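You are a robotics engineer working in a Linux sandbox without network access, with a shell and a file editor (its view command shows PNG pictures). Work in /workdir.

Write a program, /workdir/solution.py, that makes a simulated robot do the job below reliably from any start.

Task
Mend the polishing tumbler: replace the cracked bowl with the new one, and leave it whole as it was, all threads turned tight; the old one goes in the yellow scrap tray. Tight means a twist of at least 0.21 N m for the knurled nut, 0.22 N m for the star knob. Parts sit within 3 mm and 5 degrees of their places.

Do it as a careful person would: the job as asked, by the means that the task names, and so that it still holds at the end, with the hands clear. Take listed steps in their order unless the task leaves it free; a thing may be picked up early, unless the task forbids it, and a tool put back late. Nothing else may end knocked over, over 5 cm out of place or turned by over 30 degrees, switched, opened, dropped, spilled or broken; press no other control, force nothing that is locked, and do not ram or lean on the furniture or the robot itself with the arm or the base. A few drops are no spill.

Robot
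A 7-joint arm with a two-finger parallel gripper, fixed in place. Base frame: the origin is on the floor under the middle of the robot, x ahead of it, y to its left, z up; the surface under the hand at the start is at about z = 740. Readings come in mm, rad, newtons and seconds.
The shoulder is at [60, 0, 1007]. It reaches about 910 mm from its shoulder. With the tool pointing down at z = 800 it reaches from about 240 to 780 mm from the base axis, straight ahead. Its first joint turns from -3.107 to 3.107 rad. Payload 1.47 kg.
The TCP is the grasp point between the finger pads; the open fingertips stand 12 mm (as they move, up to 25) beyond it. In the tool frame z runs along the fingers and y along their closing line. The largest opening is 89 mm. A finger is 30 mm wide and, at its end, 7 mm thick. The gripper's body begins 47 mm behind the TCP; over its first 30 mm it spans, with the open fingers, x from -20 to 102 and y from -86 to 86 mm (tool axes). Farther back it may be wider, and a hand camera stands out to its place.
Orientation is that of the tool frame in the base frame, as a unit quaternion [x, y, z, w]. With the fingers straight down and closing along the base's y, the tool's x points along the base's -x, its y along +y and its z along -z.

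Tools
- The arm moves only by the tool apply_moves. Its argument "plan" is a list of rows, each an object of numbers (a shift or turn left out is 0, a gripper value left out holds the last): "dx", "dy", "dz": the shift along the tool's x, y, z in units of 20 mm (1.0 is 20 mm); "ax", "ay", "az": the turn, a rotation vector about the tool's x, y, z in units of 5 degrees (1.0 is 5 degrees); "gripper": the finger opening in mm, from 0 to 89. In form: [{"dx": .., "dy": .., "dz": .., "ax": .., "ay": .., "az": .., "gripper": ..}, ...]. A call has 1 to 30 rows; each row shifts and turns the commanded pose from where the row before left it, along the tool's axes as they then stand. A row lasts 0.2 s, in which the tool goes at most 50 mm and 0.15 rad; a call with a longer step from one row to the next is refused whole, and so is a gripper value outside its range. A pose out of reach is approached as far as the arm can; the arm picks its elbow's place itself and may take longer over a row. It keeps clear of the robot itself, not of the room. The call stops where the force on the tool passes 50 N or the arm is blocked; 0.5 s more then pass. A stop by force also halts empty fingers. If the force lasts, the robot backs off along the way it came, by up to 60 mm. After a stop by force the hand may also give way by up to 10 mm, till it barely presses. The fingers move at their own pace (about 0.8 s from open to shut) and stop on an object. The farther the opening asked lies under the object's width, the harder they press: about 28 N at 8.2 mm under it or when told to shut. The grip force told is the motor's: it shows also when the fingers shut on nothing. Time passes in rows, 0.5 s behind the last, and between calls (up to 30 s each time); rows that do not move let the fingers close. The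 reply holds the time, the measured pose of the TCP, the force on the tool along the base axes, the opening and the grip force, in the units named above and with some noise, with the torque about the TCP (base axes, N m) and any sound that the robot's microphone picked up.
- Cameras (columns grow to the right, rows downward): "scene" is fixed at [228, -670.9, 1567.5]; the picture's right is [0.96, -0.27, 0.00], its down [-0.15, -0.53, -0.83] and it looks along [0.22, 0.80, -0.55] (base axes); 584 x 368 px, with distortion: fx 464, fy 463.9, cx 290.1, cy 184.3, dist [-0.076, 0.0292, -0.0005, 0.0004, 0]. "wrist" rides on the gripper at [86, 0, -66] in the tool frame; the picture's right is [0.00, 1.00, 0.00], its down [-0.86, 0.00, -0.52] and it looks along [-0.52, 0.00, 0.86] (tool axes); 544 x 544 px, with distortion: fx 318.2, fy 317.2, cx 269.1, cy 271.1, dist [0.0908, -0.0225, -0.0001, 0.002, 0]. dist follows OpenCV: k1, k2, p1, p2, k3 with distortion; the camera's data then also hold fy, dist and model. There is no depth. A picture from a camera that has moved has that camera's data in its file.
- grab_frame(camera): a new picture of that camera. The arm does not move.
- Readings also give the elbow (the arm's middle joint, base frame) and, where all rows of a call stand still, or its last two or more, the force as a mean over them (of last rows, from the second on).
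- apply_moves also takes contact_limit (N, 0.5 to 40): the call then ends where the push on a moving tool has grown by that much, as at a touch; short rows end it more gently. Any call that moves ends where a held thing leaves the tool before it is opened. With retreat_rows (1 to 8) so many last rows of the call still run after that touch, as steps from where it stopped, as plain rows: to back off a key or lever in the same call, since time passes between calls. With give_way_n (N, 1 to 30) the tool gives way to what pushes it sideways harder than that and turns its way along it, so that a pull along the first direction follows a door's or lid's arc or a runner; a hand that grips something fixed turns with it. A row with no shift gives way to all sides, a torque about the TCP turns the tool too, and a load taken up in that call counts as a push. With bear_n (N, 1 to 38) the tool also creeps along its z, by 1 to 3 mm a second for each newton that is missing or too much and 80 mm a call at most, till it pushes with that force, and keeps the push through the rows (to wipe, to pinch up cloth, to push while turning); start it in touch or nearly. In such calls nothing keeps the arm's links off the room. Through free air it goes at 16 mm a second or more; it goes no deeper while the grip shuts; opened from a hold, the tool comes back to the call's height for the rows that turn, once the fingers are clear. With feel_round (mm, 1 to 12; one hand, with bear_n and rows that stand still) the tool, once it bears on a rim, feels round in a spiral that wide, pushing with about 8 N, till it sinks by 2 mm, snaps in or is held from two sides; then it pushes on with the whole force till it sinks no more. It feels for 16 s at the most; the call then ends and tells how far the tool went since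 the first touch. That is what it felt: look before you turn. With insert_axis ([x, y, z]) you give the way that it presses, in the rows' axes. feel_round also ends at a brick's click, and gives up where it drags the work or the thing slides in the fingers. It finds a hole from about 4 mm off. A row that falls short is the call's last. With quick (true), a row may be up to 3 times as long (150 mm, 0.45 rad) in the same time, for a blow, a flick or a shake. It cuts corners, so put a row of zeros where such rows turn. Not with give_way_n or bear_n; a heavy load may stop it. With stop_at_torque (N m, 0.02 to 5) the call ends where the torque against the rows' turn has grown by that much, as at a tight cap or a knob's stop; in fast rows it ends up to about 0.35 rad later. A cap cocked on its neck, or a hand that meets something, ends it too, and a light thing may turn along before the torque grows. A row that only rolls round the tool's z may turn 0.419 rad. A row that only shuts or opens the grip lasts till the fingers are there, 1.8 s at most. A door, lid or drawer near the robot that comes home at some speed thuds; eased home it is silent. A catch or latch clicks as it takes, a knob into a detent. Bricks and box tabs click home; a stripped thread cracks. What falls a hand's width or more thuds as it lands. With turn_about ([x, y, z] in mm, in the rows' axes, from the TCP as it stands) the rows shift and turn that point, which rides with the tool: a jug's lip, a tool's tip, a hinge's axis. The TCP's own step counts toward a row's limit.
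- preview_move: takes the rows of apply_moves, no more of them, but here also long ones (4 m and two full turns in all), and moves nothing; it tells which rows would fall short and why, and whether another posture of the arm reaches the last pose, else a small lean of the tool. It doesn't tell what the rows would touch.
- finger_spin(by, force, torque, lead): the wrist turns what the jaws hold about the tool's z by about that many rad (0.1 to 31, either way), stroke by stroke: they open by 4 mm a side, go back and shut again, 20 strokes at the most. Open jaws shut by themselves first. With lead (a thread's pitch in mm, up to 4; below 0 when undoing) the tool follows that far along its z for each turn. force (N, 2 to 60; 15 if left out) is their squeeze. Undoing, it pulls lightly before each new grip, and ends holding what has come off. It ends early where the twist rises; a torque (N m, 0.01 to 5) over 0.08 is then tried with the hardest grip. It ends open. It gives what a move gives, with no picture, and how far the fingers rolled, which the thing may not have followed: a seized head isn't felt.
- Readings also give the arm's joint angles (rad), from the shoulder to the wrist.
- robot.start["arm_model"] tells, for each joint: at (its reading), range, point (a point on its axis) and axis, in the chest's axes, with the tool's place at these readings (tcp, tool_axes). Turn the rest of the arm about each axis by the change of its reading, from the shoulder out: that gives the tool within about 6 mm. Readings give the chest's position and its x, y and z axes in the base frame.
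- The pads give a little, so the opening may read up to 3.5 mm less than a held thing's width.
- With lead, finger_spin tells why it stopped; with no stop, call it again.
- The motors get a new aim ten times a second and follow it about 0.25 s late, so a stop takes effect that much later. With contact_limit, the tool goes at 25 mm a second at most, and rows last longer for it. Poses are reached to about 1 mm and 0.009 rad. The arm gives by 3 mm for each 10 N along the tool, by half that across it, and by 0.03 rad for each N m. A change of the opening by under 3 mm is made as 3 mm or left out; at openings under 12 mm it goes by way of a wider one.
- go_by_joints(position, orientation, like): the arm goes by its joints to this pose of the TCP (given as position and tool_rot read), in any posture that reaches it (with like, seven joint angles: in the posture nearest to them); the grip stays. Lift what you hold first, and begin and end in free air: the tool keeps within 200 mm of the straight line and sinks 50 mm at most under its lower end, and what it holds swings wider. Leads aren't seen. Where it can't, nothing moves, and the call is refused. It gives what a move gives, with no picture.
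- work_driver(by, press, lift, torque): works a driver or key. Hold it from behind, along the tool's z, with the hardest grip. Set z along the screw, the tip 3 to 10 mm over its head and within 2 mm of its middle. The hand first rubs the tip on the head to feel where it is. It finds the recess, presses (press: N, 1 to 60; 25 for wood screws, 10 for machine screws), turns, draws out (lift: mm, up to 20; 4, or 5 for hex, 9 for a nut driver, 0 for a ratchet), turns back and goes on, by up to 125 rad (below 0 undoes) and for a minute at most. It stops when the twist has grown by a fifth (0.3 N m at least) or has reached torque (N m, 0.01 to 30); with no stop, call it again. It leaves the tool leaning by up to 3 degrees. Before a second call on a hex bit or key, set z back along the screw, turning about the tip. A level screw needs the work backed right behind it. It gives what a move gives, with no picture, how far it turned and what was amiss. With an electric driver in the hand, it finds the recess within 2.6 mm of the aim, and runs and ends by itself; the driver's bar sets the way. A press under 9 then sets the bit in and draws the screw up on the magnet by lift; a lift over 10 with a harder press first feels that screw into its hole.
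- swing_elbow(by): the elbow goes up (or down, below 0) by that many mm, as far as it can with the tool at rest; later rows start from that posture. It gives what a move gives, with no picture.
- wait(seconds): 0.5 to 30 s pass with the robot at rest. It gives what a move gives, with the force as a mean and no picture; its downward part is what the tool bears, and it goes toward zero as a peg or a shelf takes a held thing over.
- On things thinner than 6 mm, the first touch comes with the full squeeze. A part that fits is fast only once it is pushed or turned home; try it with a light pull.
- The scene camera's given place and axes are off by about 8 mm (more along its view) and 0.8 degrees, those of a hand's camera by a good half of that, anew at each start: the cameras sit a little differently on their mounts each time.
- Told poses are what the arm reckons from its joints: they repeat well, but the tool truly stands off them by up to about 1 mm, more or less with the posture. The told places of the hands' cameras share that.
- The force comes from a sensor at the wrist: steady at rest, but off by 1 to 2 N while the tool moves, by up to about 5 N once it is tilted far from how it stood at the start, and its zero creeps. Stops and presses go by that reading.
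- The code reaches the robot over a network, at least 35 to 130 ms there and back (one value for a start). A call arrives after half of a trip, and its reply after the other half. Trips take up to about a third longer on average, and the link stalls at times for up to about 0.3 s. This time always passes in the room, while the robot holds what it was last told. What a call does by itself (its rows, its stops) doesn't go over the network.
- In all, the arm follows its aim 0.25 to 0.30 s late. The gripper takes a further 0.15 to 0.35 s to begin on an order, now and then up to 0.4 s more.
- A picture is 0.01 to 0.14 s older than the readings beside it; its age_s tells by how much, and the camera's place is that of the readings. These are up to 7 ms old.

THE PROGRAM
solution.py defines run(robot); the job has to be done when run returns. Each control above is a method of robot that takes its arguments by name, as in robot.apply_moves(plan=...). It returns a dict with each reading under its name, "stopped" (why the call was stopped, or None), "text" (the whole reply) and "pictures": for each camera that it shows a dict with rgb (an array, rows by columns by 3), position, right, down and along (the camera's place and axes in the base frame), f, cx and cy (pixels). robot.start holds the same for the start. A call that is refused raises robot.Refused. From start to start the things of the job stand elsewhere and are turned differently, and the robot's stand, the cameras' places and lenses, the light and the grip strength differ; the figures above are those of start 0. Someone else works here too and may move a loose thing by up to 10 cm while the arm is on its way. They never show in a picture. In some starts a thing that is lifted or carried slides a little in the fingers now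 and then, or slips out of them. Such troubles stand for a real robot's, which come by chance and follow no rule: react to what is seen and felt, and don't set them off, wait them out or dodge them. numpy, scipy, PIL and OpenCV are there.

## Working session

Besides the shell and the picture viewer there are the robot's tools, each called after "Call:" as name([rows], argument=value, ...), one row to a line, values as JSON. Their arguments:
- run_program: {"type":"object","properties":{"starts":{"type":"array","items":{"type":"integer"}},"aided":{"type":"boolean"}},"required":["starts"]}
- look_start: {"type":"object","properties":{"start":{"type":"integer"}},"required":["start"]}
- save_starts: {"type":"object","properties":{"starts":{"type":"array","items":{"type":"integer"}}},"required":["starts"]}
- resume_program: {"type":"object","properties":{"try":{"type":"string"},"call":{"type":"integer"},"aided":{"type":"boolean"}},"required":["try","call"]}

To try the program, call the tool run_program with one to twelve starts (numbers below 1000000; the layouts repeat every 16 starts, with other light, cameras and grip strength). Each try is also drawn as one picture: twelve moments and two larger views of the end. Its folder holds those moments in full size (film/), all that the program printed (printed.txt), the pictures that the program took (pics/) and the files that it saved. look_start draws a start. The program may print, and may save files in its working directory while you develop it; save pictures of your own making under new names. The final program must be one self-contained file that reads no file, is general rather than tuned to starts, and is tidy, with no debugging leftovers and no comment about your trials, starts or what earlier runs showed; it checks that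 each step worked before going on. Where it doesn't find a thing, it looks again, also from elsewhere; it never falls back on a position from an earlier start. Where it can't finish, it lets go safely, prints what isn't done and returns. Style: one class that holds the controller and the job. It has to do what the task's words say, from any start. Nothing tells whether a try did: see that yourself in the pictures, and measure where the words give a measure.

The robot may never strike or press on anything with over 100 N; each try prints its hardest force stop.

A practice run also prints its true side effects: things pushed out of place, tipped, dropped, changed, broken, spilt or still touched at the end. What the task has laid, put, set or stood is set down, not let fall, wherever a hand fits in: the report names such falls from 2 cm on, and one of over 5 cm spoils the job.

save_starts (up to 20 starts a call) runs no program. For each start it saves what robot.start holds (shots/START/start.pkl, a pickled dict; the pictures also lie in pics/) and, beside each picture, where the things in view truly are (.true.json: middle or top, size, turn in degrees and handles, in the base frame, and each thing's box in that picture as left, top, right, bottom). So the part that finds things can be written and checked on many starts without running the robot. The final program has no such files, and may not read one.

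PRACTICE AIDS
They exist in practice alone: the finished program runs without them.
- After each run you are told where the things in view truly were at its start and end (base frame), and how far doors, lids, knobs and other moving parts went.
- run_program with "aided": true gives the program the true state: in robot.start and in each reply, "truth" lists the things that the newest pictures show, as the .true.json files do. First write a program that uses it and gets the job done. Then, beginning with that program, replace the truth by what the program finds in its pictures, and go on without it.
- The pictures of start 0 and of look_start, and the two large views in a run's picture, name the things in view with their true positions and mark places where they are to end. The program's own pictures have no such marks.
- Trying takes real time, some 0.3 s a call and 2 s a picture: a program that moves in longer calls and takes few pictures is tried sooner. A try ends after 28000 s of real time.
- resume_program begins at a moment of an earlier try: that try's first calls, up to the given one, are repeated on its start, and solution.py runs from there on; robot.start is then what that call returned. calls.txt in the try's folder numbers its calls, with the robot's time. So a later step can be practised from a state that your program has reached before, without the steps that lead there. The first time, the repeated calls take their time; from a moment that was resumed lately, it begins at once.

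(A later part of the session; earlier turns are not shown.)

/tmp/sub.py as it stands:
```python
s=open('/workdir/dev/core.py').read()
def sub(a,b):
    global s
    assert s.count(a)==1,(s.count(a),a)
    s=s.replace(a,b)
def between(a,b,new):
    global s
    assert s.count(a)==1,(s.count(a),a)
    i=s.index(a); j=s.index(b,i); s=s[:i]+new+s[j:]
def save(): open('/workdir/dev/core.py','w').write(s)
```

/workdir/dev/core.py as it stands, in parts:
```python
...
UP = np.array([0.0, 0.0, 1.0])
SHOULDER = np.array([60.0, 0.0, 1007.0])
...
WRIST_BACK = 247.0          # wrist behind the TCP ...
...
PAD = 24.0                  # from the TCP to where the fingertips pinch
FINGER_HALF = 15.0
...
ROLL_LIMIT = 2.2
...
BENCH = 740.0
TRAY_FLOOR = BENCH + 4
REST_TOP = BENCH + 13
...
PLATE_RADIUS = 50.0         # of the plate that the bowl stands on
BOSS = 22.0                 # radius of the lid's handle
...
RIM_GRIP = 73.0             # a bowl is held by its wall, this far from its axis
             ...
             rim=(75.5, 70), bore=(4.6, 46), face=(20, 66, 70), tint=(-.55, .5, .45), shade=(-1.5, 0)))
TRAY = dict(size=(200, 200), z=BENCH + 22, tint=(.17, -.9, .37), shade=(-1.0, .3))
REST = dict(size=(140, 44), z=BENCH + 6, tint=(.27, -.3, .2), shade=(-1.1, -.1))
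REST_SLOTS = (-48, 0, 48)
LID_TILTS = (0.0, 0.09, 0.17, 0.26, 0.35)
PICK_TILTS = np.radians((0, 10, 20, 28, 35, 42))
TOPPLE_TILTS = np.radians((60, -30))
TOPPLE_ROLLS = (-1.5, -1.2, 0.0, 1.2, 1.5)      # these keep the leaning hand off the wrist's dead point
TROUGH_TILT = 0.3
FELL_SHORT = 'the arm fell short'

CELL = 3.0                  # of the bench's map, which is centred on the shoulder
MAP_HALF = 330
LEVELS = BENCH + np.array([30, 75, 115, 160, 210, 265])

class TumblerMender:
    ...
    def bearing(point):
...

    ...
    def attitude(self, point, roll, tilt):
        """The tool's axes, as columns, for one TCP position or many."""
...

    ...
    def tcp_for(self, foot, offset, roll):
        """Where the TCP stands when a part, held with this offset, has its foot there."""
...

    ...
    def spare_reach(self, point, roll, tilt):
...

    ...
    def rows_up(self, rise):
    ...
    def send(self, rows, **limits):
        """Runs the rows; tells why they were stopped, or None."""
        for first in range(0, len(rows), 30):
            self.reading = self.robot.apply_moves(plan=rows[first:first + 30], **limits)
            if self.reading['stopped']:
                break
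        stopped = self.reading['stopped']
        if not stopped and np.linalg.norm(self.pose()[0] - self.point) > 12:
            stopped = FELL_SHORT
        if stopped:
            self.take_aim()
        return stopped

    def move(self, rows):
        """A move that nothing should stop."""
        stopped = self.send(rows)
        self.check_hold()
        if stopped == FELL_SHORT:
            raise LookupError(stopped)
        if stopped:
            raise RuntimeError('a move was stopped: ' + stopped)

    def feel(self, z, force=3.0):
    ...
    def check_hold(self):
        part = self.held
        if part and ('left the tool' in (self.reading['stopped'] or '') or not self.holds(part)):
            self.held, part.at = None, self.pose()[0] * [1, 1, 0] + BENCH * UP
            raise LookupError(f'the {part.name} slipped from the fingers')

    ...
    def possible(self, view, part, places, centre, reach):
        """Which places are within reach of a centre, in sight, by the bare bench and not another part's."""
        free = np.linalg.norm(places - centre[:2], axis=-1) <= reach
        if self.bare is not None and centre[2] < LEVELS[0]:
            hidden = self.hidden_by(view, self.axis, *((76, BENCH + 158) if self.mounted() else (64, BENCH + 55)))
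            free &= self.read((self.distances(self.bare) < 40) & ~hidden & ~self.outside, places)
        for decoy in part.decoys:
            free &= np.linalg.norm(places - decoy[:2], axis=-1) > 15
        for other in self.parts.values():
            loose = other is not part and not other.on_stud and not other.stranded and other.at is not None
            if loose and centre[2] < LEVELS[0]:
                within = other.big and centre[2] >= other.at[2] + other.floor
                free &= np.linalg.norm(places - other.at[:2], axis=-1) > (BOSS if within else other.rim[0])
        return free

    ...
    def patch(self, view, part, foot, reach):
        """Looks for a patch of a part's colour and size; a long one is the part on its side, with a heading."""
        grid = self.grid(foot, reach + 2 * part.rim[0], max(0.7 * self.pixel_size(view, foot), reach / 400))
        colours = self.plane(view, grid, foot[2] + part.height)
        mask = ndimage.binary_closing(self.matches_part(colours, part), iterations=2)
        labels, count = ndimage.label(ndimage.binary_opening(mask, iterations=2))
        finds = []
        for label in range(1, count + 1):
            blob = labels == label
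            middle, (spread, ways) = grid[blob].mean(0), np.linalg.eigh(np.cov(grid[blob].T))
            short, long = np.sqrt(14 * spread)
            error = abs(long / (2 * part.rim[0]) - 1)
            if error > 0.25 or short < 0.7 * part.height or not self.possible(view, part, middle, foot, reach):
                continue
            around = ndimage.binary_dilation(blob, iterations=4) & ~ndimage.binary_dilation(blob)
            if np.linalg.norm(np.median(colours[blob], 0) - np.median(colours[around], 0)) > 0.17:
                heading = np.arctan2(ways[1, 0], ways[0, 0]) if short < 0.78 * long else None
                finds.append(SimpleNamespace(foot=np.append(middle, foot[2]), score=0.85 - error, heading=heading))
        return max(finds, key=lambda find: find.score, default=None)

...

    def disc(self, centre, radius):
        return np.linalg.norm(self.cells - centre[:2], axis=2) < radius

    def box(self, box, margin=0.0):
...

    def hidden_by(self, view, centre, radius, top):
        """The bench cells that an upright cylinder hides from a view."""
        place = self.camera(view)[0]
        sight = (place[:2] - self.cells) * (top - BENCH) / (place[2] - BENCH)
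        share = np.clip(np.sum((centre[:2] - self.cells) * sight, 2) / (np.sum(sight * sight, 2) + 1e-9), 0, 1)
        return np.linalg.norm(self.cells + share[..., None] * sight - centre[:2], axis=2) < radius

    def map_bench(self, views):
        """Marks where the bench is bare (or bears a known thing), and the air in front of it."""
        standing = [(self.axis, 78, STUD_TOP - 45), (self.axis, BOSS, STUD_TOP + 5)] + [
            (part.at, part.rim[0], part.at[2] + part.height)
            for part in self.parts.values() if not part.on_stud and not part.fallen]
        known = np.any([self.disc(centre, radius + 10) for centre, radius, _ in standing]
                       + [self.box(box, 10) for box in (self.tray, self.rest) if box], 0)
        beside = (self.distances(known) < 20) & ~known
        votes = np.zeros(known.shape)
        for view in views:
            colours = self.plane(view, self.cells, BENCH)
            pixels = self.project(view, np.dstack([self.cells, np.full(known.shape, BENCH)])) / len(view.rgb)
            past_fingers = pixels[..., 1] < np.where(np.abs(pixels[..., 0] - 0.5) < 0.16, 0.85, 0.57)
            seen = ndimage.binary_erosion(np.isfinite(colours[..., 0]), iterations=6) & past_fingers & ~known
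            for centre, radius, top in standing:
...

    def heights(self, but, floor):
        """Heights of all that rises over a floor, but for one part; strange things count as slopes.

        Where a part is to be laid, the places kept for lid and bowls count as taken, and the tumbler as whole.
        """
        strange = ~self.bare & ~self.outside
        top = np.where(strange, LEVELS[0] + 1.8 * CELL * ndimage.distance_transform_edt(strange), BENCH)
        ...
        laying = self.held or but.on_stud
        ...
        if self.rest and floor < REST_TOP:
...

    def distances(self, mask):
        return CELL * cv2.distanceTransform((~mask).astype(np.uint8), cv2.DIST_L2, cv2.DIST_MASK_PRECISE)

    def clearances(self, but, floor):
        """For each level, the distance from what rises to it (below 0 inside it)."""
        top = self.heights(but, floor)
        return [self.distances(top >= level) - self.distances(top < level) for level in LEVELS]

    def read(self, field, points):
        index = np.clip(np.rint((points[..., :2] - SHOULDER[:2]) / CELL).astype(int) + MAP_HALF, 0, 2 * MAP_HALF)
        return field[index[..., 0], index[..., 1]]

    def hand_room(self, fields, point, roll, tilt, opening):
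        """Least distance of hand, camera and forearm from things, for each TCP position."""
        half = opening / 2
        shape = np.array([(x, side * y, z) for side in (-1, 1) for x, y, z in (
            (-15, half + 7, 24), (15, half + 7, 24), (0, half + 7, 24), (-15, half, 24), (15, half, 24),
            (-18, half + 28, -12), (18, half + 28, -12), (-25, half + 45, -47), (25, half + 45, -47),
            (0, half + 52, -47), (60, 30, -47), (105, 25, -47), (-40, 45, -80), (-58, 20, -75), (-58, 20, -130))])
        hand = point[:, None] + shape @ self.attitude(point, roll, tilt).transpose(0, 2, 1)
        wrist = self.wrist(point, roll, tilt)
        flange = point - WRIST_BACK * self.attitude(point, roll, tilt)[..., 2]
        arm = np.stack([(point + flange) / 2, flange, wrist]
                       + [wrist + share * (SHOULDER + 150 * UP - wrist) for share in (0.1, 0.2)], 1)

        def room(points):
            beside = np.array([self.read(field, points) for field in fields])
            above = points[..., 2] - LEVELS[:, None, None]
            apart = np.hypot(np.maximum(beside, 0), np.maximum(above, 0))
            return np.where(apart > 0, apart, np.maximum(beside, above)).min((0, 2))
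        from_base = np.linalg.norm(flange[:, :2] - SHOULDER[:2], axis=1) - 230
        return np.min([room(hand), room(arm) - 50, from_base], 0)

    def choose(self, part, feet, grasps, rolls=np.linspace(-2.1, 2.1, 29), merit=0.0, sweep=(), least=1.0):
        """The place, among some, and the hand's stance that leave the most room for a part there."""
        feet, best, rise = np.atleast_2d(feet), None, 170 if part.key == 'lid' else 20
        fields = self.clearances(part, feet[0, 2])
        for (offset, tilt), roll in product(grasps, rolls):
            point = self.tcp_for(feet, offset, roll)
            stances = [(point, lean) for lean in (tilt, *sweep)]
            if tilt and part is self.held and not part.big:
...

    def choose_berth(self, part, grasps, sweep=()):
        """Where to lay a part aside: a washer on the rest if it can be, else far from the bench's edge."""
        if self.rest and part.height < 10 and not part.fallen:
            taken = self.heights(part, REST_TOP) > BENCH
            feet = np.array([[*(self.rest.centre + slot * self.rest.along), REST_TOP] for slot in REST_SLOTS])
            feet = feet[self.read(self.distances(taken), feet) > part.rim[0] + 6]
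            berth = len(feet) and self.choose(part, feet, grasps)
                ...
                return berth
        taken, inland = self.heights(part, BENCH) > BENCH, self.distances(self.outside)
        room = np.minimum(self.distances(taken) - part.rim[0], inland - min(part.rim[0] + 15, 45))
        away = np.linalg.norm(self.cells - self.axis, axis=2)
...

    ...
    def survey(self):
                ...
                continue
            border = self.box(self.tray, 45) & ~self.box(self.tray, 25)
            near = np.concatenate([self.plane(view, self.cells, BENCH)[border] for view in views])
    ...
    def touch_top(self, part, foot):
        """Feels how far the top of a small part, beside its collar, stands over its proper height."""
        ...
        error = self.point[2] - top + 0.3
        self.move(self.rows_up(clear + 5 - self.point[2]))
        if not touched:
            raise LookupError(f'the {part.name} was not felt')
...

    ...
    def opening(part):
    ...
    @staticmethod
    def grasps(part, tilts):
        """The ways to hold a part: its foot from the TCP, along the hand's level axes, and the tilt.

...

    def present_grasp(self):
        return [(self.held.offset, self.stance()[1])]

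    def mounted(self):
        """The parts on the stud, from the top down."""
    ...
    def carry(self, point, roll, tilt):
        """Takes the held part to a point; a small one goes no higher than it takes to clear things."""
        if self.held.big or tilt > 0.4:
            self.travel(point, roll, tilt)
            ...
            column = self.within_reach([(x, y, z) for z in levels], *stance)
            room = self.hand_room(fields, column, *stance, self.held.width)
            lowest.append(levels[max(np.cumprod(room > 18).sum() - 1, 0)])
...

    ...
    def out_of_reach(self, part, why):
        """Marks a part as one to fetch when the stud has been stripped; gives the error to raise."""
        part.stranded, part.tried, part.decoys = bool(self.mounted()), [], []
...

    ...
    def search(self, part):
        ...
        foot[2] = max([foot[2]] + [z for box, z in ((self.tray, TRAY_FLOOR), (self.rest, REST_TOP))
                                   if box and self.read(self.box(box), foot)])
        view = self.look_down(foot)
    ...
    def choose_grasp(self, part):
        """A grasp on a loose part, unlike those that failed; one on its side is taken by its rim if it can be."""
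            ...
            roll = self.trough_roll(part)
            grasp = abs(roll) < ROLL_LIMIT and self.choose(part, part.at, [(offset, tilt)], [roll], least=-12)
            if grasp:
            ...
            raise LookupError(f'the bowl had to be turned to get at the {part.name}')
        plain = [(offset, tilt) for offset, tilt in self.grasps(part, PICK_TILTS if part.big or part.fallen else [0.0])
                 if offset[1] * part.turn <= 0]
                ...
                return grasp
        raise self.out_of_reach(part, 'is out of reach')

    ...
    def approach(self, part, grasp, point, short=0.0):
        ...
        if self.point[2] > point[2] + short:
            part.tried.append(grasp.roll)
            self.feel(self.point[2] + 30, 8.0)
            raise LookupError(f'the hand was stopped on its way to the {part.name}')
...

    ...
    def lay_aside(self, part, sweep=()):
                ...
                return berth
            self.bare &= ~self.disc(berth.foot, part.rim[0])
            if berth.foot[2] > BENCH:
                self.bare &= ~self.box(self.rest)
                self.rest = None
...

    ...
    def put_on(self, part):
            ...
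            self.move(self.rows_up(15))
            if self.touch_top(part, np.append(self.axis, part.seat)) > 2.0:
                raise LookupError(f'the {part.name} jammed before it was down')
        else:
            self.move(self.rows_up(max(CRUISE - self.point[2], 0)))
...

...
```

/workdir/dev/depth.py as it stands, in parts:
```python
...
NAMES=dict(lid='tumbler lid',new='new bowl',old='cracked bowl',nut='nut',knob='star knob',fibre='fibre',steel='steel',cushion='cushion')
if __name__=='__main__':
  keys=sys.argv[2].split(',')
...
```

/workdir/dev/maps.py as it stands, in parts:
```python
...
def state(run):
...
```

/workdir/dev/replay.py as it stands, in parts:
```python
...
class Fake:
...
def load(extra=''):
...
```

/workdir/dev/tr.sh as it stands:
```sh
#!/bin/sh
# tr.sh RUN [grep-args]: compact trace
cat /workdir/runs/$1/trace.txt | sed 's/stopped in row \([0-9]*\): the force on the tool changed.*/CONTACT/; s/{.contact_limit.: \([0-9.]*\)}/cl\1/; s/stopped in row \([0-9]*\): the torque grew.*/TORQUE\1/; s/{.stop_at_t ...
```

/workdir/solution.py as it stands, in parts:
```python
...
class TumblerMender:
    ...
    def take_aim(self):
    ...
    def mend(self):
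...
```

```bash
cd /workdir/dev; cat > /tmp/e1.py <<'EOF'
exec(open('/tmp/sub.py').read())
sub("LEVELS = BENCH + np.array([30, 75, 115, 160, 210, 265])",
    "LEVELS = BENCH + np.array([14, 24, 38, 76, 87, 120, 160, 212, 265])\n"
    "STAND = ((75, 24), (72, 38), (67, 76), (PLATE_RADIUS + 1, 87))      # the tumbler's base: radius up to a height")
sub("PICK_TILTS = np.radians((0, 10, 20, 28, 35, 42))\n",
    "PICK_TILTS = np.radians((0, 10, 20, 28, 35, 42))\n"
    "FALLEN_TILTS = np.radians((0, 10, 20, 28, 35, 42, -10, -20, -28))\n"
    "FALLEN_SHIFTS = np.linspace(-10, 10, 9)\n")
sub("if self.bare is not None and centre[2] < LEVELS[0]:","if self.bare is not None and centre[2] <= REST_TOP:")
sub("if loose and centre[2] < LEVELS[0]:","if loose and centre[2] <= REST_TOP:")
between("    def disc(self, centre, radius):","    def hidden_by(",'''    def from_disc(self, centre, radius):
        """For each cell, the distance from a disc (below 0 inside it)."""
        return np.hypot(*np.moveaxis(self.cells - centre[:2], 2, 0)) - radius

    def from_box(self, box):
        local = (self.cells - box.centre) @ np.array([box.along, [-box.along[1], box.along[0]]]).T
        beyond = np.abs(local) - np.array(box.size) / 2
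        return np.linalg.norm(np.maximum(beyond, 0), axis=2) + np.minimum(beyond.max(2), 0)

''')
sub('''        known = np.any([self.disc(centre, radius + 10) for centre, radius, _ in standing]
                       + [self.box(box, 10) for box in (self.tray, self.rest) if box], 0)''',
'''        known = np.min([self.from_disc(centre, radius) for centre, radius, _ in standing]
                       + [self.from_box(box) for box in (self.tray, self.rest) if box], 0) < 10''')
between("    def heights(self, but, floor):","    def choose_berth(",'''    def distances(self, mask):
        return CELL * cv2.distanceTransform((~mask).astype(np.uint8), cv2.DIST_L2, cv2.DIST_MASK_PRECISE)

    def clearances(self, but, floor):
        """For each level, the distance from all that rises to it and over a floor, but for one part.

        Strange things count as slopes. Where a part is to be laid, the places kept for lid and bowls
        count as taken, and the tumbler as whole.
        """
        laying, tray = self.held or but.on_stud, self.from_box(self.tray)
        stand = [*STAND, (BOSS if self.parts['lid'].on_stud else 10, 212)]
        if laying or self.mounted():
            stand.append((80, 160))
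        things = [(self.from_disc(self.axis, radius), BENCH + height) for radius, height in stand]
        things += [(tray, TRAY_FLOOR), (np.abs(tray + 3) - 3, TRAY['z'])]
        if self.rest:
            things.append((self.from_box(self.rest), REST_TOP))
        for part in self.parts.values():
            entered = part is but.inside and not laying
            if part is not but and not entered and part.at is not None and (part.big and laying or not part.on_stud):
                shape = [(part.rim[0], 2 * part.rim[0] if part.fallen else part.height)]
                if part.key == 'lid':
                    shape = [(part.rim[0], part.floor), (BOSS, part.height)]
                things += [(self.from_disc(part.at, radius), part.at[2] + height) for radius, height in shape]
        strange = ~self.bare & ~self.outside
        edge = self.distances(strange) - self.distances(~strange)
        return [np.float32(np.min([edge + max(level - BENCH - 30, 0) / 1.8]
                                  + [apart for apart, top in things if top > max(below, floor)], 0))
                for below, level in zip([BENCH, *LEVELS], LEVELS)]

    def read(self, field, points):
        """A map's values at some points."""
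        index = np.float32((points[..., 1::-1] - SHOULDER[1::-1]) / CELL + MAP_HALF)
        return cv2.remap(np.asarray(field, np.float32), index.reshape(len(index), -1, 2), None, cv2.INTER_LINEAR,
                         borderMode=cv2.BORDER_REPLICATE).reshape(index.shape[:-1])

    def hand_room(self, fields, point, roll, tilt, opening):
        """How far the fingers, and how far hand, camera and forearm keep from things, for each TCP position."""
        half, axes = opening / 2, self.attitude(point, roll, tilt)
        fingers = [(x, half + y, z) for x in (-15, 0, 15) for y, z in ((0, 24), (7, 24), (12, 4))]
        body = [(-18, half + 28, -12), (18, half + 28, -12), (-25, half + 45, -47), (25, half + 45, -47),
                (0, half + 52, -47), (60, 30, -47), (105, 25, -47), (-40, 45, -80), (-58, 20, -75), (-58, 20, -130)]
        fingers, body = (point[:, None] + np.vstack([shape, np.multiply(shape, [1, -1, 1])]) @ axes.transpose(0, 2, 1)
                         for shape in (fingers, body))
        wrist, flange = self.wrist(point, roll, tilt), point - WRIST_BACK * axes[..., 2]
        arm = np.stack([(point + flange) / 2, flange, wrist]
                       + [wrist + share * (SHOULDER + 150 * UP - wrist) for share in (0.1, 0.2)], 1)

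        def room(points):
            beside = np.array([self.read(field, points) for field in fields])
            above = np.float32(points[..., 2] - LEVELS[:, None, None])
            apart = np.hypot(np.maximum(beside, 0), np.maximum(above, 0))
            return np.where(apart > 0, apart, np.maximum(beside, above)).min((0, 2))
        from_base = np.linalg.norm(flange[:, :2] - SHOULDER[:2], axis=1) - 230
        return np.array([room(fingers), np.min([room(body), room(arm) - 50, from_base], 0)])

    def choose(self, part, feet, grasps, rolls=np.linspace(-2.1, 2.1, 29), merit=0.0, sweep=(), brush=0.0):
        """The place, among some, and the hand's stance that leave the most room for a part there.

        The fingers alone may go into things, by as much as brush.
        """
        feet, best, rise = np.atleast_2d(feet), None, 170 if part.key == 'lid' else 20
        fields = self.clearances(part, feet[0, 2])
        for (offset, tilt), roll in product(grasps, rolls):
            point = self.tcp_for(feet, offset, roll)
            stances = [(point, lean) for lean in (tilt, *sweep)]
            if tilt and part is self.held and not part.big:
                stances.append((feet + part.hold * UP, 0.0))
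            reach = np.min([self.spare_reach(at + up * UP, roll, lean) for at, lean in stances for up in (0, rise)], 0)
            fingers, body = np.min([self.hand_room(fields, at, roll, lean, self.opening(part))
                                    for at, lean in stances], 0)
            room = np.minimum(fingers, body)
            score = (merit + np.minimum(room, 20) + 2 * np.minimum(room, 9) + 0.3 * np.minimum(reach, 10)
                     - 45 * abs(tilt) - abs(roll))
            score[(reach < 0) | (np.minimum(fingers + brush, body) < 1)] = -np.inf
            k = score.argmax()
            if np.isfinite(score[k]) and (best is None or score[k] > best.score):
                best = SimpleNamespace(score=score[k], foot=feet[k].copy(), point=point[k], room=room[k],
                                       roll=roll, tilt=tilt, offset=offset)
        return best

''')
sub('''            taken = self.heights(part, REST_TOP) > BENCH
''','')
sub("feet = feet[self.read(self.distances(taken), feet) > part.rim[0] + 6]","feet = feet[self.read(self.clearances(part, REST_TOP)[0], feet) > part.rim[0] + 6]")
sub('''        taken, inland = self.heights(part, BENCH) > BENCH, self.distances(self.outside)
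        room = np.minimum(self.distances(taken) - part.rim[0], inland - min(part.rim[0] + 15, 45))''',
'''        inland = self.distances(self.outside)
        room = np.minimum(self.clearances(part, BENCH)[0] - part.rim[0], inland - min(part.rim[0] + 15, 45))''')
sub("border = self.box(self.tray, 45) & ~self.box(self.tray, 25)","border = np.abs(self.from_box(self.tray) - 35) < 10")
sub("if box and self.read(self.box(box), foot)])","if box and self.read(self.from_box(box), foot[None]) < 0])")
sub("self.bare &= ~self.disc(berth.foot, part.rim[0])","self.bare &= self.from_disc(berth.foot, part.rim[0]) > 0")
sub("self.bare &= ~self.box(self.rest)","self.bare &= self.from_box(self.rest) > 0")
sub("free &= self.read((self.distances(self.bare) < 40) & ~hidden & ~self.outside, places)",
    "free &= self.read((self.distances(self.bare) < 40) & ~hidden & ~self.outside, places) > 0.5")
sub("not self.possible(view, part, middle, foot, reach)","not self.possible(view, part, middle[None], foot, reach)")
sub("room = self.hand_room(fields, column, *stance, self.held.width)","room = self.hand_room(fields, column, *stance, self.held.width).min(0)")
sub("if self.held.big or tilt > 0.4:","if self.held.big or abs(tilt) > 0.4:")
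between("    def grasps(part, tilts):","    def present_grasp(",'''    def grasps(part, tilts, shifts=(0.0,)):
        """The ways to hold a part: its foot from the TCP, along the hand's level axes, and the tilt.

        A leaning finger keeps its lower corner off the floor, and takes a low part near that corner.
        """
        ways = []
        for tilt, aside, shift in product(tilts, (RIM_GRIP, -RIM_GRIP) if part.bowl else (0.0,), shifts):
            sine, cosine = np.sin(abs(tilt)), np.cos(tilt)
            dip = 0.0 if part.on_stud and not part.big else FINGER_HALF * sine
            back = 12 * sine if part.bowl else max(dip - part.height / 4, 0) * cosine / max(sine, 0.01)
            from_corner = FINGER_HALF * cosine - back + shift
            if not shift or from_corner > 3 and from_corner * sine < part.height / 2 * cosine:
                ahead = np.copysign(1, tilt) * (PAD * sine - back + shift)
                ways.append((np.array([ahead, aside, PAD * (1 - cosine) - dip - part.hold]), tilt))
        return ways

''')
sub("[roll], least=-12)","[roll], brush=13)")
between("        plain = [(offset, tilt) for offset, tilt in self.grasps(part, PICK_TILTS","        raise self.out_of_reach(part, 'is out of reach')",
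'''        tilts = FALLEN_TILTS if part.fallen else PICK_TILTS if part.big else [0.0]
        plain = [way for way in self.grasps(part, tilts) if way[0][1] * part.turn <= 0]
        shifted = self.grasps(part, tilts, FALLEN_SHIFTS) if part.fallen else plain
        across = [] if part.heading is None else self.bearing(part.at) - part.heading + np.pi * np.arange(-2, 3)
        for rolls, grasps in product((across, np.linspace(-2.1, 2.1, 29)), (plain, shifted)):
            rolls = [roll for roll in rolls
                     if abs(roll) < ROLL_LIMIT and all(abs(roll - other.roll) > 0.4 for other in part.tried)]
            grasp = rolls and self.choose(part, part.at, grasps, rolls)
            if grasp:
                return grasp
        untried = [way for way in shifted if not any(np.array_equal(way[0], other.offset) for other in part.tried)]
        grasp = self.choose(part, part.at, untried, np.linspace(-2.15, 2.15, 62), brush=7)
        if grasp:
            return grasp
''')
sub('''            part.tried.append(grasp.roll)
            self.feel''','''            part.tried.append(grasp)
            self.feel''')
sub("        part.tried.append(grasp.roll)\n","        part.tried.append(grasp)\n")
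save()
EOF
python3 /tmp/e1.py; awk 'length>120' core.py
cat > /tmp/d86b.py <<'EOF'
import sys,time; sys.path.insert(0,'/workdir/dev')
from replay import *
g=load(); f=Fake('045_start86'); m=g['TumblerMender'](f)
for k,v in pickle.load(open('/tmp/s86.pkl','rb')).items(): setattr(m,k,v)
nut=m.parts['nut']; nut.tried=[]
for k in range(4):
    t=time.time(); gr=m.choose_grasp(nut); print(g['fmt'](gr),round(time.time()-t,1)); nut.tried.append(gr)
EOF
python3 /tmp/d86b.py
```

```text
{score=-3.84 foot=[504.17, 285.01, 740.0] point=[503.94, 286.67, 768.74] room=1.01 roll=2.01 tilt=0.17 offset=[1.67, 0.0, -28.74]} 3.6
{score=-5.40 foot=[504.17, 285.01, 740.0] point=[503.3, 289.09, 768.74] room=0.46 roll=1.94 tilt=0.17 offset=[4.17, 0.0, -28.74]} 3.2
{score=-5.73 foot=[504.17, 285.01, 740.0] point=[504.22, 284.18, 768.74] room=0.40 roll=2.08 tilt=0.17 offset=[-0.83, 0.0, -28.74]} 3.1
{score=-11.22 foot=[504.17, 285.01, 740.0] point=[505.51, 275.95, 768.74] room=-1.74 roll=-1.16 tilt=0.17 offset=[9.17, 0.0, -28.74]} 3.0
```

```bash
cd /workdir/dev; cat x_a.py | head -30; cat build.sh; cat x_chaos.py; sed -n 219,224p ../runs/045_start86/calls.txt | cut -c1-120
```

```text
def job(m):
    r=m.robot; m.take_aim(); m.look(); name='knurled nut'
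    def yaw(): return r.truth[name]['yaw']
    m.send(m.rows_roll(2.0)); m.send(m.rows(m.point+m.give_way())+[{}]*2)
    for step,n in ((0.07,22),(-0.07,22)):
        out=[]
        for k in range(n):
            m.send(m.rows_roll(step)); out.append(f"{m.reading['joint angles'][6]:.2f}/{yaw():.0f}/{m.reading['ft_torque'][2]}")
            if 'crack' in m.reading['text']: out.append('CRACK')
        print(*out)
#!/bin/sh
# build.sh [extra.py]: development build of solution.py
cd /workdir/dev; cat core.py harness.py $1 > ../solution.py; python3 -m py_compile ../solution.py

def job(m):
    """practice only: opens the fingers at random points of carries"""
    spy=m.robot
    m.get_ready()
    rng=np.random.default_rng(int(m.axis[0]*1000+m.axis[1]*10))
    small=['knob','fibre','nut','steel','cushion']
    plan={(rng.choice(small[2:]),bool(rng.random()<0.5)):'bowl'}
    while len(plan)<3: plan.setdefault((rng.choice(small),bool(rng.random()<0.5)),'any')
    phase=[False]; send0=m.send; transfer0=m.transfer; carry0=m.carry; armed=[False]
    def transfer(part,deliver):
        phase[0]=deliver.__name__=='put_on'
        return transfer0(part,deliver)
    def say(p,how): print(f'DROP {p.key} {how} {"on" if phase[0] else "off"} #{len(spy.calls)} d{np.linalg.norm(m.point[:2]-m.axis):.0f} z{m.point[2]:.0f}')
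    def carry(point,roll,tilt):
        p=m.held; how=plan.pop((p.key,phase[0]),None)
        if how=='bowl':
            a=rng.uniform(-np.pi,np.pi)
            m.travel(np.append(m.axis+rng.uniform(25,60)*np.array([np.cos(a),np.sin(a)]),CRUISE),0.0,m.stance()[1])
            say(p,how); m.grip(m.opening(p)); m.check_hold()
        armed[0]=how=='any'
        return carry0(point,roll,tilt)
    def send(rows,**limits):
        if armed[0]:
            armed[0]=False; p=m.held; k=int(rng.integers(0,max(len(rows)-2,1)))
            rows=[dict(r) for r in rows[:k+3]]+[{}]; rows[k]['gripper']=float(m.opening(p))
            for first in range(0,len(rows),30): m.reading=spy.apply_moves(plan=rows[first:first+30])
            m.take_aim(); say(p,'any')
            return 'dropped'
        return send0(rows,**limits)
    m.send=send; m.transfer=transfer; m.carry=carry
    m.get_ready=lambda:None
    m.mend()
219 468.1 s apply_moves
220 469.1 s apply_moves
221 470.9 s apply_moves
222 472.3 s apply_moves
223 475.7 s apply_moves
224 477.3 s apply_moves
```

```bash
cd /workdir/dev; cat > mkres.py <<'EOF'
"""mkres.py RUN N [code]: builds solution.py that goes on from the state after call N of a run"""
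import sys,io,contextlib,zlib,base64,os; sys.path.insert(0,'/workdir/dev')
from replay import *
run,n=sys.argv[1],int(sys.argv[2]); code=sys.argv[3] if len(sys.argv)>3 else ''
cache=f'/tmp/res_{run}_{n}.pkl'
if not os.path.exists(cache):
    g={}; exec(compile(open(f'/workdir/runs/{run}/solution.py').read(),'sol','exec'),g)
    f=Fake(run,n); lines=[]; spy,m=g['traced'](f,lines)
    with contextlib.redirect_stdout(io.StringIO()):
        try: g['job'](m)
        except End as e: print(e,file=sys.stderr)
    pickle.dump({k:getattr(m,k) for k in ('mount','datum','axis','bench_colour','tray','rest','bare','outside','votes','parts','held','idle_force')},open(cache,'wb'))
blob=base64.b64encode(zlib.compress(open(cache,'rb').read())).decode()
open('/tmp/x_res.py','w').write(f'''
def job(m):
    import zlib,base64
    fresh=m.parts
    for k,v in pickle.loads(zlib.decompress(base64.b64decode("{blob}"))).items(): setattr(m,k,v)
    for k,p in m.parts.items():
        p.tried=[]
        for a,b in vars(fresh[k]).items():
            if not hasattr(p,a): setattr(p,a,b)
    m.take_aim(); P=m.parts
    {code}
    m.get_ready=lambda:None
    m.mend()
''')
os.system('/workdir/dev/build.sh /tmp/x_res.py')
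EOF
python3 mkres.py 045_start86 221 "P['nut'].fallen=True"; ls -la ../solution.py
```

```text
-rw-r--r-- 1 agent agent 100663 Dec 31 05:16 ../solution.pyat 221: apply_moves
```

Call:
resume_program(try="045_start86", call=221)

```text
start 86: the program ran to its end; ended at 1290 s after 470 calls; force stops 0; side effects: none; picture: runs/046_start86/film.png
truly, at the start (base frame, mm): tumbler base middle [486.0, 372.0, 843.0], turned -89.0 degrees; new bowl middle [444.0, 569.0, 775.0], turned -90.0 degrees; tumbler lid middle [486.0, 372.0, 907.0], turned -89.0 degrees; red fibre washer middle [486.0, 372.0, 928.0], turned -89.0 degrees; star knob middle [486.0, 372.0, 941.0], turned -89.0 degrees; cracked bowl middle [486.0, 372.0, 860.0], turned -89.0 degrees; yellow scrap tray top [535.0, 166.0, 744.0], turned 92.0 degrees; ribbed washer rest middle [338.0, 160.0, 746.0], turned -90.0 degrees; yellow scrap tray middle [535.0, 166.0, 752.0], turned -88.0 degrees
truly, at the end (base frame, mm): tumbler base middle [486.0, 372.0, 843.0], turned -89.0 degrees; new bowl middle [486.0, 372.0, 860.0], turned 3.0 degrees; rubber cushion middle [486.0, 372.0, 875.0], turned -95.0 degrees; thick steel washer middle [486.0, 372.0, 881.0], turned -94.0 degrees; tumbler lid middle [324.0, 444.0, 758.0], turned -19.0 degrees; red fibre washer middle [340.0, 208.0, 756.0], turned -94.0 degrees; knurled nut middle [317.0, 291.0, 754.0], turned -110.0 degrees; star knob middle [593.0, 475.0, 750.0], turned -65.0 degrees; cracked bowl middle [537.0, 161.0, 779.0], turned -27.0 degrees; ribbed washer rest middle [339.0, 160.0, 746.0], turned -90.0 degrees; yellow scrap tray middle [536.0, 160.0, 752.0], turned -86.0 degrees
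the knurled nut is out of reach; stripping the stud to get at it
the hand was stopped on its way to the knurled nut; trying again
the hand was stopped on its way to the knurled nut; trying again
the hand was stopped on its way to the knurled nut; trying again
the hand was stopped on its way to the knurled nut; trying again
the hand was stopped on its way to the knurled nut; trying again
the knurled nut was missed; trying again
the knurled nut was missed; trying again
the knurled nut was missed; trying again
the knurled nut was not felt; trying again
the knurled nut slipped from the fingers; trying again
the knurled nut slipped from the fingers; trying again
Stopped: a move was stopped: stopped in row 1: the held thing left the tool; the commanded pose is now the measured one. Not done: fit the knurled nut, fit the lid, fit the fibre washer, fit the star knob.
t 1289.8 calls 470
```

```bash
cd /workdir/dev; ./tr.sh 046_start86 215 | grep -E '^==|^!!|choose \(nut|heard|left the|CONTACT|touch_top|topple|patch' | grep -v 'apply1 cl3' | sed 's/choose (nut,[^>]*> //; s/foot=\[[^]]*\] //' | grep -v '^ None' | awk '/transfer \(nut/{c++} c>=2' | cut -c1-150 | head -75
```

```text
== transfer (nut,lay_aside)
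 patch (view,nut,[504.37,284.46,740.0],150) -> {score=0.83 heading=None} 
 patch (view,nut,[503.96,284.52,740.0],25) -> {score=0.83 heading=None} 
 {score=-3.27 point=[503.82,286.78,768.74] room=1.20 roll=2.01 tilt=0.17 offset=[1.67,0.0,-28.74]} 
  #79 apply2 cl4.0 t617.1 p[504.0,285.4,786.4] F[-0.4,0.7,0.8] Tz0.02 g38.9 j7 2.257 CONTACT
!! pick_up: LookupError('the hand was stopped on its way to the knurled nut')
 patch (view,nut,[504.28,283.49,740.0],150) -> {score=0.83 heading=None} 
 patch (view,nut,[503.94,284.52,740.0],25) -> {score=0.83 heading=None} 
 {score=-5.14 point=[503.92,284.34,768.74] room=0.60 roll=2.08 tilt=0.17 offset=[-0.83,0.0,-28.74]} 
  #97 apply2 cl4.0 t653.0 p[503.4,282.6,786.8] F[-0.6,0.5,1.7] Tz0.01 g39.6 j7 2.358 CONTACT
!! pick_up: LookupError('the hand was stopped on its way to the knurled nut')
 patch (view,nut,[504.03,283.19,740.0],150) -> {score=0.83 heading=None} 
 patch (view,nut,[504.04,284.64,740.0],25) -> {score=0.82 heading=None} 
 {score=-5.34 point=[503.27,289.2,768.74] room=0.48 roll=1.94 tilt=0.17 offset=[4.17,0.0,-28.74]} 
  #115 apply2 cl4.0 t688.7 p[503.9,287.0,786.3] F[0.0,0.3,0.0] Tz0.03 g38.9 j7 2.25 CONTACT
!! pick_up: LookupError('the hand was stopped on its way to the knurled nut')
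 patch (view,nut,[504.31,283.44,740.0],150) -> {score=0.84 heading=None} 
 patch (view,nut,[504.15,284.81,740.0],25) -> {score=0.84 heading=None} 
 {score=-10.67 point=[505.59,276.12,768.74] room=-1.55 roll=-1.16 tilt=0.17 offset=[9.17,0.0,-28.74]} 
  #133 apply2 cl4.0 t722.5 p[504.9,276.3,791.5] F[-0.9,-0.4,1.3] Tz0.03 g40.0 j7 -1.375 CONTACT
!! pick_up: LookupError('the hand was stopped on its way to the knurled nut')
 patch (view,nut,[503.75,285.84,740.0],150) -> {score=0.84 heading=None} 
 patch (view,nut,[504.05,284.63,740.0],25) -> {score=0.82 heading=None} 
 {score=-11.91 point=[504.27,282.02,768.74] room=-1.66 roll=2.08 tilt=0.17 offset=[-3.33,0.0,-28.74]} 
  #151 apply2 cl4.0 t755.8 p[504.9,280.2,787.1] F[-0.2,0.3,1.2] Tz0.03 g38.4 j7 2.382 CONTACT
!! pick_up: LookupError('the hand was stopped on its way to the knurled nut')
 patch (view,nut,[504.31,283.23,740.0],150) -> {score=0.84 heading=None} 
 patch (view,nut,[504.1,284.41,740.0],25) -> {score=0.83 heading=None} 
 {score=-11.56 point=[506.5,275.63,770.18] room=0.79 roll=-1.23 tilt=0.35 offset=[10.1,0.0,-30.18]} 
  #169 apply2 cl4.0 t789.8 p[505.8,275.8,783.2] F[-0.3,0.1,0.4] Tz0.02 g39.1 j7 -1.773 CONTACT
!! pick_up: LookupError('the knurled nut was missed')
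 patch (view,nut,[503.68,285.49,740.0],150) -> {score=0.84 heading=None} 
 patch (view,nut,[504.1,284.52,740.0],25) -> {score=0.84 heading=None} 
 {score=-15.45 point=[505.3,270.32,770.18] room=-0.55 roll=-1.09 tilt=0.35 offset=[15.1,0.0,-30.18]} 
  #189 apply2 cl4.0 t823.3 p[505.0,270.8,783.6] F[-0.2,0.4,0.1] Tz0.03 g38.9 j7 -1.667 CONTACT
!! pick_up: LookupError('the knurled nut was missed')
 patch (view,nut,[503.81,285.64,740.0],150) -> {score=0.85 heading=None} 
 patch (view,nut,[503.99,284.77,740.0],25) -> {score=0.84 heading=None} 
 {score=-16.26 point=[506.06,272.88,770.18] room=-0.80 roll=-1.16 tilt=0.35 offset=[12.6,0.0,-30.18]} 
  #209 apply2 cl4.0 t857.2 p[505.8,273.0,778.9] F[-0.1,0.6,0.8] Tz0.0 g39.6 j7 -1.735 CONTACT
!! pick_up: LookupError('the knurled nut was missed')
 patch (view,nut,[503.47,285.35,740.0],150) -> {score=0.84 heading=None} 
 patch (view,nut,[504.4,284.5,740.0],25) -> {score=0.84 heading=None} 
 {score=-16.88 point=[505.81,273.94,768.74] room=-3.62 roll=-1.16 tilt=0.17 offset=[11.67,0.0,-28.74]} 
  #229 apply2 cl4.0 t891.4 p[506.0,275.1,770.1] F[-0.2,0.3,0.3] Tz0.04 g39.1 j7 -1.415 CONTACT
 {score=79.05 point=[627.77,294.55,768.74] room=9.12 roll=-0.90 tilt=0.17 offset=[11.67,0.0,-28.74]} 
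== transfer (new,put_on)
  #252 apply4 cl5.0 t934.4 p[431.7,323.8,901.7] F[-0.3,0.4,1.0] Tz0.04 g5.3 j7 1.545 CONTACT
== transfer (cushion,put_on)
== transfer (steel,put_on)
  #286 apply2 cl5.0 t988.8 p[487.1,372.5,905.2] F[-0.3,0.4,0.7] Tz0.03 g28.1 j7 -0.03 CONTACT
== transfer (nut,put_on)
 patch (view,nut,[486.6,371.36,830.0],65) -> None 
 patch (view,nut,[630.0,306.0,740.0],150) -> {score=0.77 heading=None} 
 patch (view,nut,[630.03,303.07,740.0],25) -> {score=0.76 heading=None} 
 {score=31.80 point=[630.43,303.41,766.5] room=12.00 roll=-1.20 tilt=0.00 offset=[0.0,0.0,-26.5]} 
 {score=68.63 point=[318.0,294.0,766.5] room=14.37 roll=1.20 tilt=0.00 offset=[0.0,0.0,-26.5]} 
 touch_top (nut,[318.0,294.0,740.0]) -> -5.10 
 topple (nut,1.20,5.45) -> None 
 patch (view,nut,[318.0,294.0,740.0],10) -> {score=0.77 heading=2.75} 
 touch_top (nut,[320.4,293.22,740.0]) -> 5.10 
 topple (nut,1.20,13.50) -> None 
 patch (view,nut,[320.4,293.22,740.0],10) -> {score=0.77 heading=None} 
!! put_on: LookupError('the knurled nut was not felt')
 patch (view,nut,[486.6,371.36,830.0],65) -> None 
 patch (view,nut,[320.98,293.18,740.0],150) -> {score=0.80 heading=None} 
 patch (view,nut,[347.03,339.63,740.0],25) -> {score=0.78 heading=None} 
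 {score=7.39 point=[344.03,343.48,770.18] room=7.15 roll=-1.35 tilt=-0.35 offset=[-5.1,0.0,-30.18]} 
 {score=53.09 point=[310.81,292.31,770.18] room=17.58 roll=1.20 tilt=-0.35 offset=[-5.1,0.0,-30.18]} 
 touch_top (nut,[306.0,294.0,740.0]) -> 0.20 
 {score=40.85 point=[306.0,294.0,766.5] room=24.68 roll=-0.15 tilt=0.00 offset=[0.0,0.0,-26.5]} 
  #398 apply23  t1176.1 p[338.9,308.0,899.1] F[0.0,0.8,-0.2] Tz0.06 g0.0 j7 -0.552 stopped in row 6: the held thing left the tool; the commande heard:
!! put_on: LookupError('the knurled nut slipped from the fingers')
 patch (view,nut,[486.6,371.36,830.0],65) -> None 
 patch (view,nut,[338.9,308.0,740.0],150) -> {score=0.77 heading=None} 
```

```bash
cd /workdir/dev; ./tr.sh 046_start86 165 | grep -B9 'was not felt' | cut -c1-150; echo ...; ./tr.sh 046_start86 175 | tail -32 | cut -c1-175
```

```text
  #351 apply1  t1096.0 p[278.3,246.3,1016.9] F[-0.3,0.5,0.0] Tz0.04 g88.8 j7 -0.333  
  #352 pic
 patch (view,nut,[320.4,293.22,740.0],10) -> {foot=[320.98,293.18,740.0] score=0.77 heading=None} 
  #353 apply1  t1097.6 p[278.3,246.3,1016.8] F[-0.5,0.5,-0.1] Tz0.03 g39.1 j7 -0.333  
  #354 apply18  t1101.8 p[320.3,293.3,846.8] F[-0.2,0.6,-0.2] Tz0.04 g39.1 j7 1.023  
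  #355 apply3  t1104.1 p[321.3,293.1,801.5] F[-0.3,0.7,0.1] Tz0.04 g21.2 j7 1.422  
  #356 apply1 cl3.0 t1106.0 p[320.4,293.3,769.9] F[-0.3,0.7,0.5] Tz0.05 g21.2 j7 1.576  
 feel (768.94) -> False err [-0.58,0.12,0.2]
  #357 apply1  t1106.8 p[320.9,293.2,805.9] F[-0.4,0.7,0.0] Tz0.05 g21.2 j7 1.381  
!! put_on: LookupError('the knurled nut was not felt')
...
 patch (view,nut,[340.4,303.3,740.0],150) -> {foot=[313.03,304.5,740.0] score=0.76 heading=-1.02} 
  #449 apply1  t1244.9 p[273.0,256.2,1016.5] F[-0.1,0.7,-0.3] Tz0.07 g88.8 j7 -0.162  
  #450 apply1  t1245.7 p[272.8,256.3,1016.7] F[-0.1,0.7,-0.2] Tz0.05 g88.8 j7 -0.161  
  #451 pic
 spot (view,nut,[313.03,304.5,740.0],25) -> None 
 patch (view,nut,[313.03,304.5,740.0],25) -> {foot=[312.97,304.17,740.0] score=0.76 heading=-1.01} 
 search (nut) -> None 
  #452 apply1  t1248.1 p[272.8,256.3,1016.6] F[-0.2,0.5,-0.2] Tz0.05 g39.6 j7 -0.161  
 choose (nut,[312.97,304.17,740.0],(([0.0,0.0,-26.5],0.00),([4.17,0.0,-2 -> {score=39.75 foot=[312.97,304.17,740.0] point=[312.97,304.17,766.5] room=33.67 roll=-1.25 tilt=0.00
  #453 apply18  t1252.5 p[313.0,304.3,847.8] F[-0.1,1.0,0.1] Tz0.09 g39.6 j7 -1.253  
  #454 apply1  t1253.4 p[312.6,303.8,845.3] F[-0.2,1.0,0.0] Tz0.06 g39.6 j7 -1.253  
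  #455 go_by0  t1254.2 p[312.7,303.9,845.4] F[-0.3,0.8,-0.2] Tz0.06 g39.6 j7 -1.253  
  #456 apply2 cl4.0 t1258.0 p[312.6,304.0,767.1] F[-0.1,1.0,-0.1] Tz0.07 g39.6 j7 -1.237  
  #457 apply1  t1259.2 p[312.5,303.9,767.2] F[-0.4,1.0,0.2] Tz0.07 g27.1 j7 -1.239  
  #458 apply1  t1260.0 p[313.3,304.0,781.9] F[-0.2,0.9,-0.5] Tz0.06 g27.1 j7 -1.243  
 choose (nut,arr,(([0.0,0.0,-26.5],0.00)),(-1.50,-1.20,0.00,1.20)) -> {score=68.63 foot=[318.0,294.0,740.0] point=[318.0,294.0,766.5] room=14.37 roll=1.20 tilt=0.00 offset=[0.
  #459 apply27  t1266.7 p[317.9,294.1,847.5] F[0.0,0.6,-0.6] Tz0.06 g27.1 j7 1.18  
  #460 pic
  #461 apply1  t1267.6 p[317.8,294.1,836.9] F[0.0,0.8,-0.7] Tz0.07 g27.1 j7 1.185  
  #462 apply2 cl4.0 t1270.5 p[317.8,294.0,782.2] F[-0.1,0.9,-0.5] Tz0.07 g27.1 j7 1.234  
  #463 apply1 cl3.0 t1272.0 p[317.7,294.0,767.1] F[-0.5,0.4,0.9] Tz0.06 g27.1 j7 1.253 CONTACT
 feel (756.50) -> True err [-0.3,0.0,0.0]
  #464 apply2  t1273.3 p[317.7,294.0,767.1] F[-0.3,0.7,-0.1] Tz0.07 g39.1 j7 1.253  
  #465 apply2  t1274.3 p[317.5,293.4,812.4] F[-0.2,1.0,-0.3] Tz0.06 g39.1 j7 1.203  
  #466 apply2  t1275.7 p[318.0,294.0,801.5] F[-0.2,0.9,-0.1] Tz0.07 g21.2 j7 1.213  
  #467 apply1 cl3.0 t1277.4 p[317.6,294.1,786.3] F[-1.6,0.0,4.7] Tz0.06 g20.7 j7 1.232 CONTACT
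 feel (768.94) -> True err [-0.4,0.1,0.0]
  #468 apply1  t1278.3 p[317.9,293.3,805.5] F[-0.3,0.8,-0.1] Tz0.06 g21.2 j7 1.208 stopped in row 1: the held thing left the tool; the commande 
!! put_on: RuntimeError('a move was stopped: stopped in row 1: the held thing left the tool; the commanded pose is now the measured one')
  #469 apply1  t1279.5 p[317.8,293.5,805.6] F[-0.1,0.8,-0.2] Tz0.06 g35.2 j7 1.208  
  #470 apply6 cl8.0 t1289.8 p[317.8,293.8,1046.9] F[-0.1,1.0,-0.1] Tz0.06 g35.2 j7 1.136  
 feel (1046.00,8.00) -> False err [-0.1,0.5,0.14]
```

```bash
cd /workdir/dev; cat > /tmp/e2.py <<'EOF'
exec(open('/tmp/sub.py').read())
sub("TRAY = dict(size=(200, 200), z=BENCH + 22,","TRAY = dict(size=(200, 200), z=BENCH + 24,")
sub("(np.abs(tray + 3) - 3, TRAY['z'])","(np.abs(tray + 2) - 3.5, TRAY['z'])")
sub("FELL_SHORT = 'the arm fell short'\n","FELL_SHORT = 'the arm fell short'\nLOST_HOLD = 'left the tool'\n")
sub('''        if stopped == FELL_SHORT:
            raise LookupError(stopped)
        if stopped:
            raise RuntimeError('a move was stopped: ' + stopped)
''','''        if stopped:
            kind = LookupError if stopped == FELL_SHORT or LOST_HOLD in stopped else RuntimeError
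            raise kind('a move was stopped: ' + stopped)
''')
sub("('left the tool' in (self.reading['stopped'] or '')","(LOST_HOLD in (self.reading['stopped'] or '')")
sub("        self.move(self.rows_up(clear + 5 - self.point[2]))\n","        self.send(self.rows_up(clear + 5 - self.point[2]))\n")
sub('''            if self.touch_top(part, np.append(self.axis, part.seat)) > 2.0:
                raise LookupError(f'the {part.name} jammed before it was down')
''','''            excess = self.touch_top(part, np.append(self.axis, part.seat))
            if excess > 2.0:
                raise LookupError(f'the {part.name} jammed before it was down')
            if excess < -3.0:
                raise RuntimeError(f'a washer is missing under the {part.name}')
''')
save()
EOF
python3 /tmp/e2.py; ls /tmp/state_*.pkl | wc -l; ls /tmp/state_*.pkl | head -40 | sed 's/.*state_//; s/.pkl//' | tr '\n' ' '; nproc
```

```text
40
014_start29 014_start30 020_start32 020_start33 020_start34 020_start35 020_start36 020_start37 020_start38 020_start39 020_start40 020_start41 020_start42 020_start43 024_start39 025_start48 025_start49 025_start50 025_start51 025_start52 025_start53 025_start54 025_start55 025_start56 025_start57 025_start60 025_start63 026_start32 026_start33 026_start35 026_start38 027_start32 027_start33 027_start34 027_start35 027_start36 027_start37 027_start38 027_start39 028_start38 2
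```

```bash
cd /workdir/dev; cat > mc.py <<'EOF'
"""coverage of the grasp planner for dropped parts"""
import sys,time,copy; sys.path.insert(0,'/workdir/dev')
from maps import *
from collections import Counter
cv2.setNumThreads(1)
def berths(m,g):
    P=m.parts; B=740.
    lid=P['lid']; P['old'].at=np.append(m.tray.centre,744.); out={}
    lid.at=m.choose_berth(lid,m.grasps(lid,g['LID_TILTS'])).foot
    for k in ('knob','fibre','lid','nut','steel','cushion'):
        p=P[k]
        if k=='lid': b=m.choose_berth(p,m.grasps(p,g['LID_TILTS']))
        else:
            gr=m.grasps(p,[0.26 if k=='cushion' else 0.0]); p.on_stud=False; m.held=p; b=m.choose_berth(p,gr); m.held=None
        p.on_stud=False; p.at=b.foot; out[k]=b
    P['old'].on_stud=False
    return out
def trial(run,N):
    m,f,g=state(run); t0=time.time(); bs=berths(m,g); tb=time.time()-t0; P=m.parts; rng=np.random.default_rng(1); res=[]
    order=['new','cushion','steel','nut','lid','fibre','knob']
    for n in range(N):
        k=rng.choice(['cushion','steel','nut','fibre','knob']); p=P[k]; home=p.at.copy()
        for o in order: P[o].on_stud=order.index(o)<order.index(k)
        p.fallen=True; p.tried=[]
        x=home[:2]+(m.axis-home[:2])*rng.uniform(0,0.8)+rng.normal(0,45,2)
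        mounted=[o for o in order if P[o].on_stud]
        for o in mounted: P[o].on_stud=False
        keep={o:P[o].at for o in mounted}
        for o in mounted: P[o].at=None
        F=m.clearances(p,740.)[0]
        for o in mounted: P[o].on_stud=True; P[o].at=keep[o]
        r=lambda x: float(m.read(F,x[None])[0])
        for it in range(150):
            if r(x)>=p.rim[0]-1: break
            gr=np.array([r(x+d)-r(x-d) for d in np.eye(2)*2]); x=x+gr/(np.linalg.norm(gr)+1e-6)+rng.normal(0,.3,2)
        ok=r(x)>=p.rim[0]-1 and m.read(m.outside,x[None])[0]<0.1
        if ok:
            p.at=np.append(x,740.); tag=''
            for stage in ('mounted','stripped'):
                try: gr=m.choose_grasp(p); tag+=f"{stage}:{'ok' if gr.room>=1 else 'brush'}"; break
                except LookupError:
                    p.stranded=False
                    for o in mounted: P[o].on_stud=False
            near=min([(np.linalg.norm(x-q.at[:2])-q.rim[0],q.key) for q in P.values() if q is not p and not q.on_stud]+[(np.linalg.norm(x-m.axis)-74,'base'),(float(m.read(m.from_box(m.tray),x[None])[0]),'tray'),(float(m.read(m.from_box(m.rest),x[None])[0]) if m.rest else 999,'rest')])
            res.append((tag or 'none',k,near[1],round(near[0]),round(float(np.linalg.norm(x-m.axis))),round(float(np.hypot(x[0]-60,x[1]))),x.round().tolist()))
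        p.at=home; p.fallen=False
    return run,tb,{k:round(float(b.room)) for k,b in bs.items()},res
if __name__=='__main__':
    from multiprocessing import Pool
    runs=[f'042_start{k}' for k in range(64,70)]+[f'043_start{k}' for k in range(70,80)]
    with Pool(2) as pool: out=pool.starmap(trial,[(r,int(sys.argv[1])) for r in runs],1)
    pickle.dump(out,open('/tmp/mc.pkl','wb'))
    print('berth time',[round(o[1]) for o in out]); print('min berth room',[min(o[2].values()) for o in out])
    print(Counter(r[0] for o in out for r in o[3]))
    for o in out:
        for r in o[3]:
            if r[0] in('none','stripped:brush'): print(o[0][-2:],*r)
EOF
OMP_NUM_THREADS=1 timeout 570 python3 mc.py 12
```

```text
berth time [3, 4, 3, 5, 3, 3, 4, 4, 4, 4, 4, 4, 3, 3, 4, 4]
min berth room [11, 15, 12, 7, 8, 10, 8, 18, 4, 19, 8, 9, 11, 8, 11, 8]
Counter({'mounted:ok': 110, 'stripped:ok': 36, 'mounted:brush': 21, 'stripped:brush': 10, 'none': 1})
66 stripped:brush steel base 15 89 557 [409.0, 434.0]
66 stripped:brush steel base 15 89 556 [412.0, 430.0]
68 stripped:brush nut base 14 88 613 [576.0, 331.0]
68 stripped:brush steel base 15 89 464 [463.0, 231.0]
68 stripped:brush steel base 15 89 482 [485.0, 227.0]
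68 stripped:brush fibre tray 16 95 501 [509.0, 223.0]
68 stripped:brush cushion base 19 93 447 [438.0, 239.0]
69 none nut new 22 109 732 [439.0, 626.0]
71 stripped:brush nut lid 13 88 560 [486.0, 364.0]
73 stripped:brush nut base 14 88 540 [482.0, 337.0]
74 stripped:brush nut base 15 89 528 [439.0, 367.0]
```

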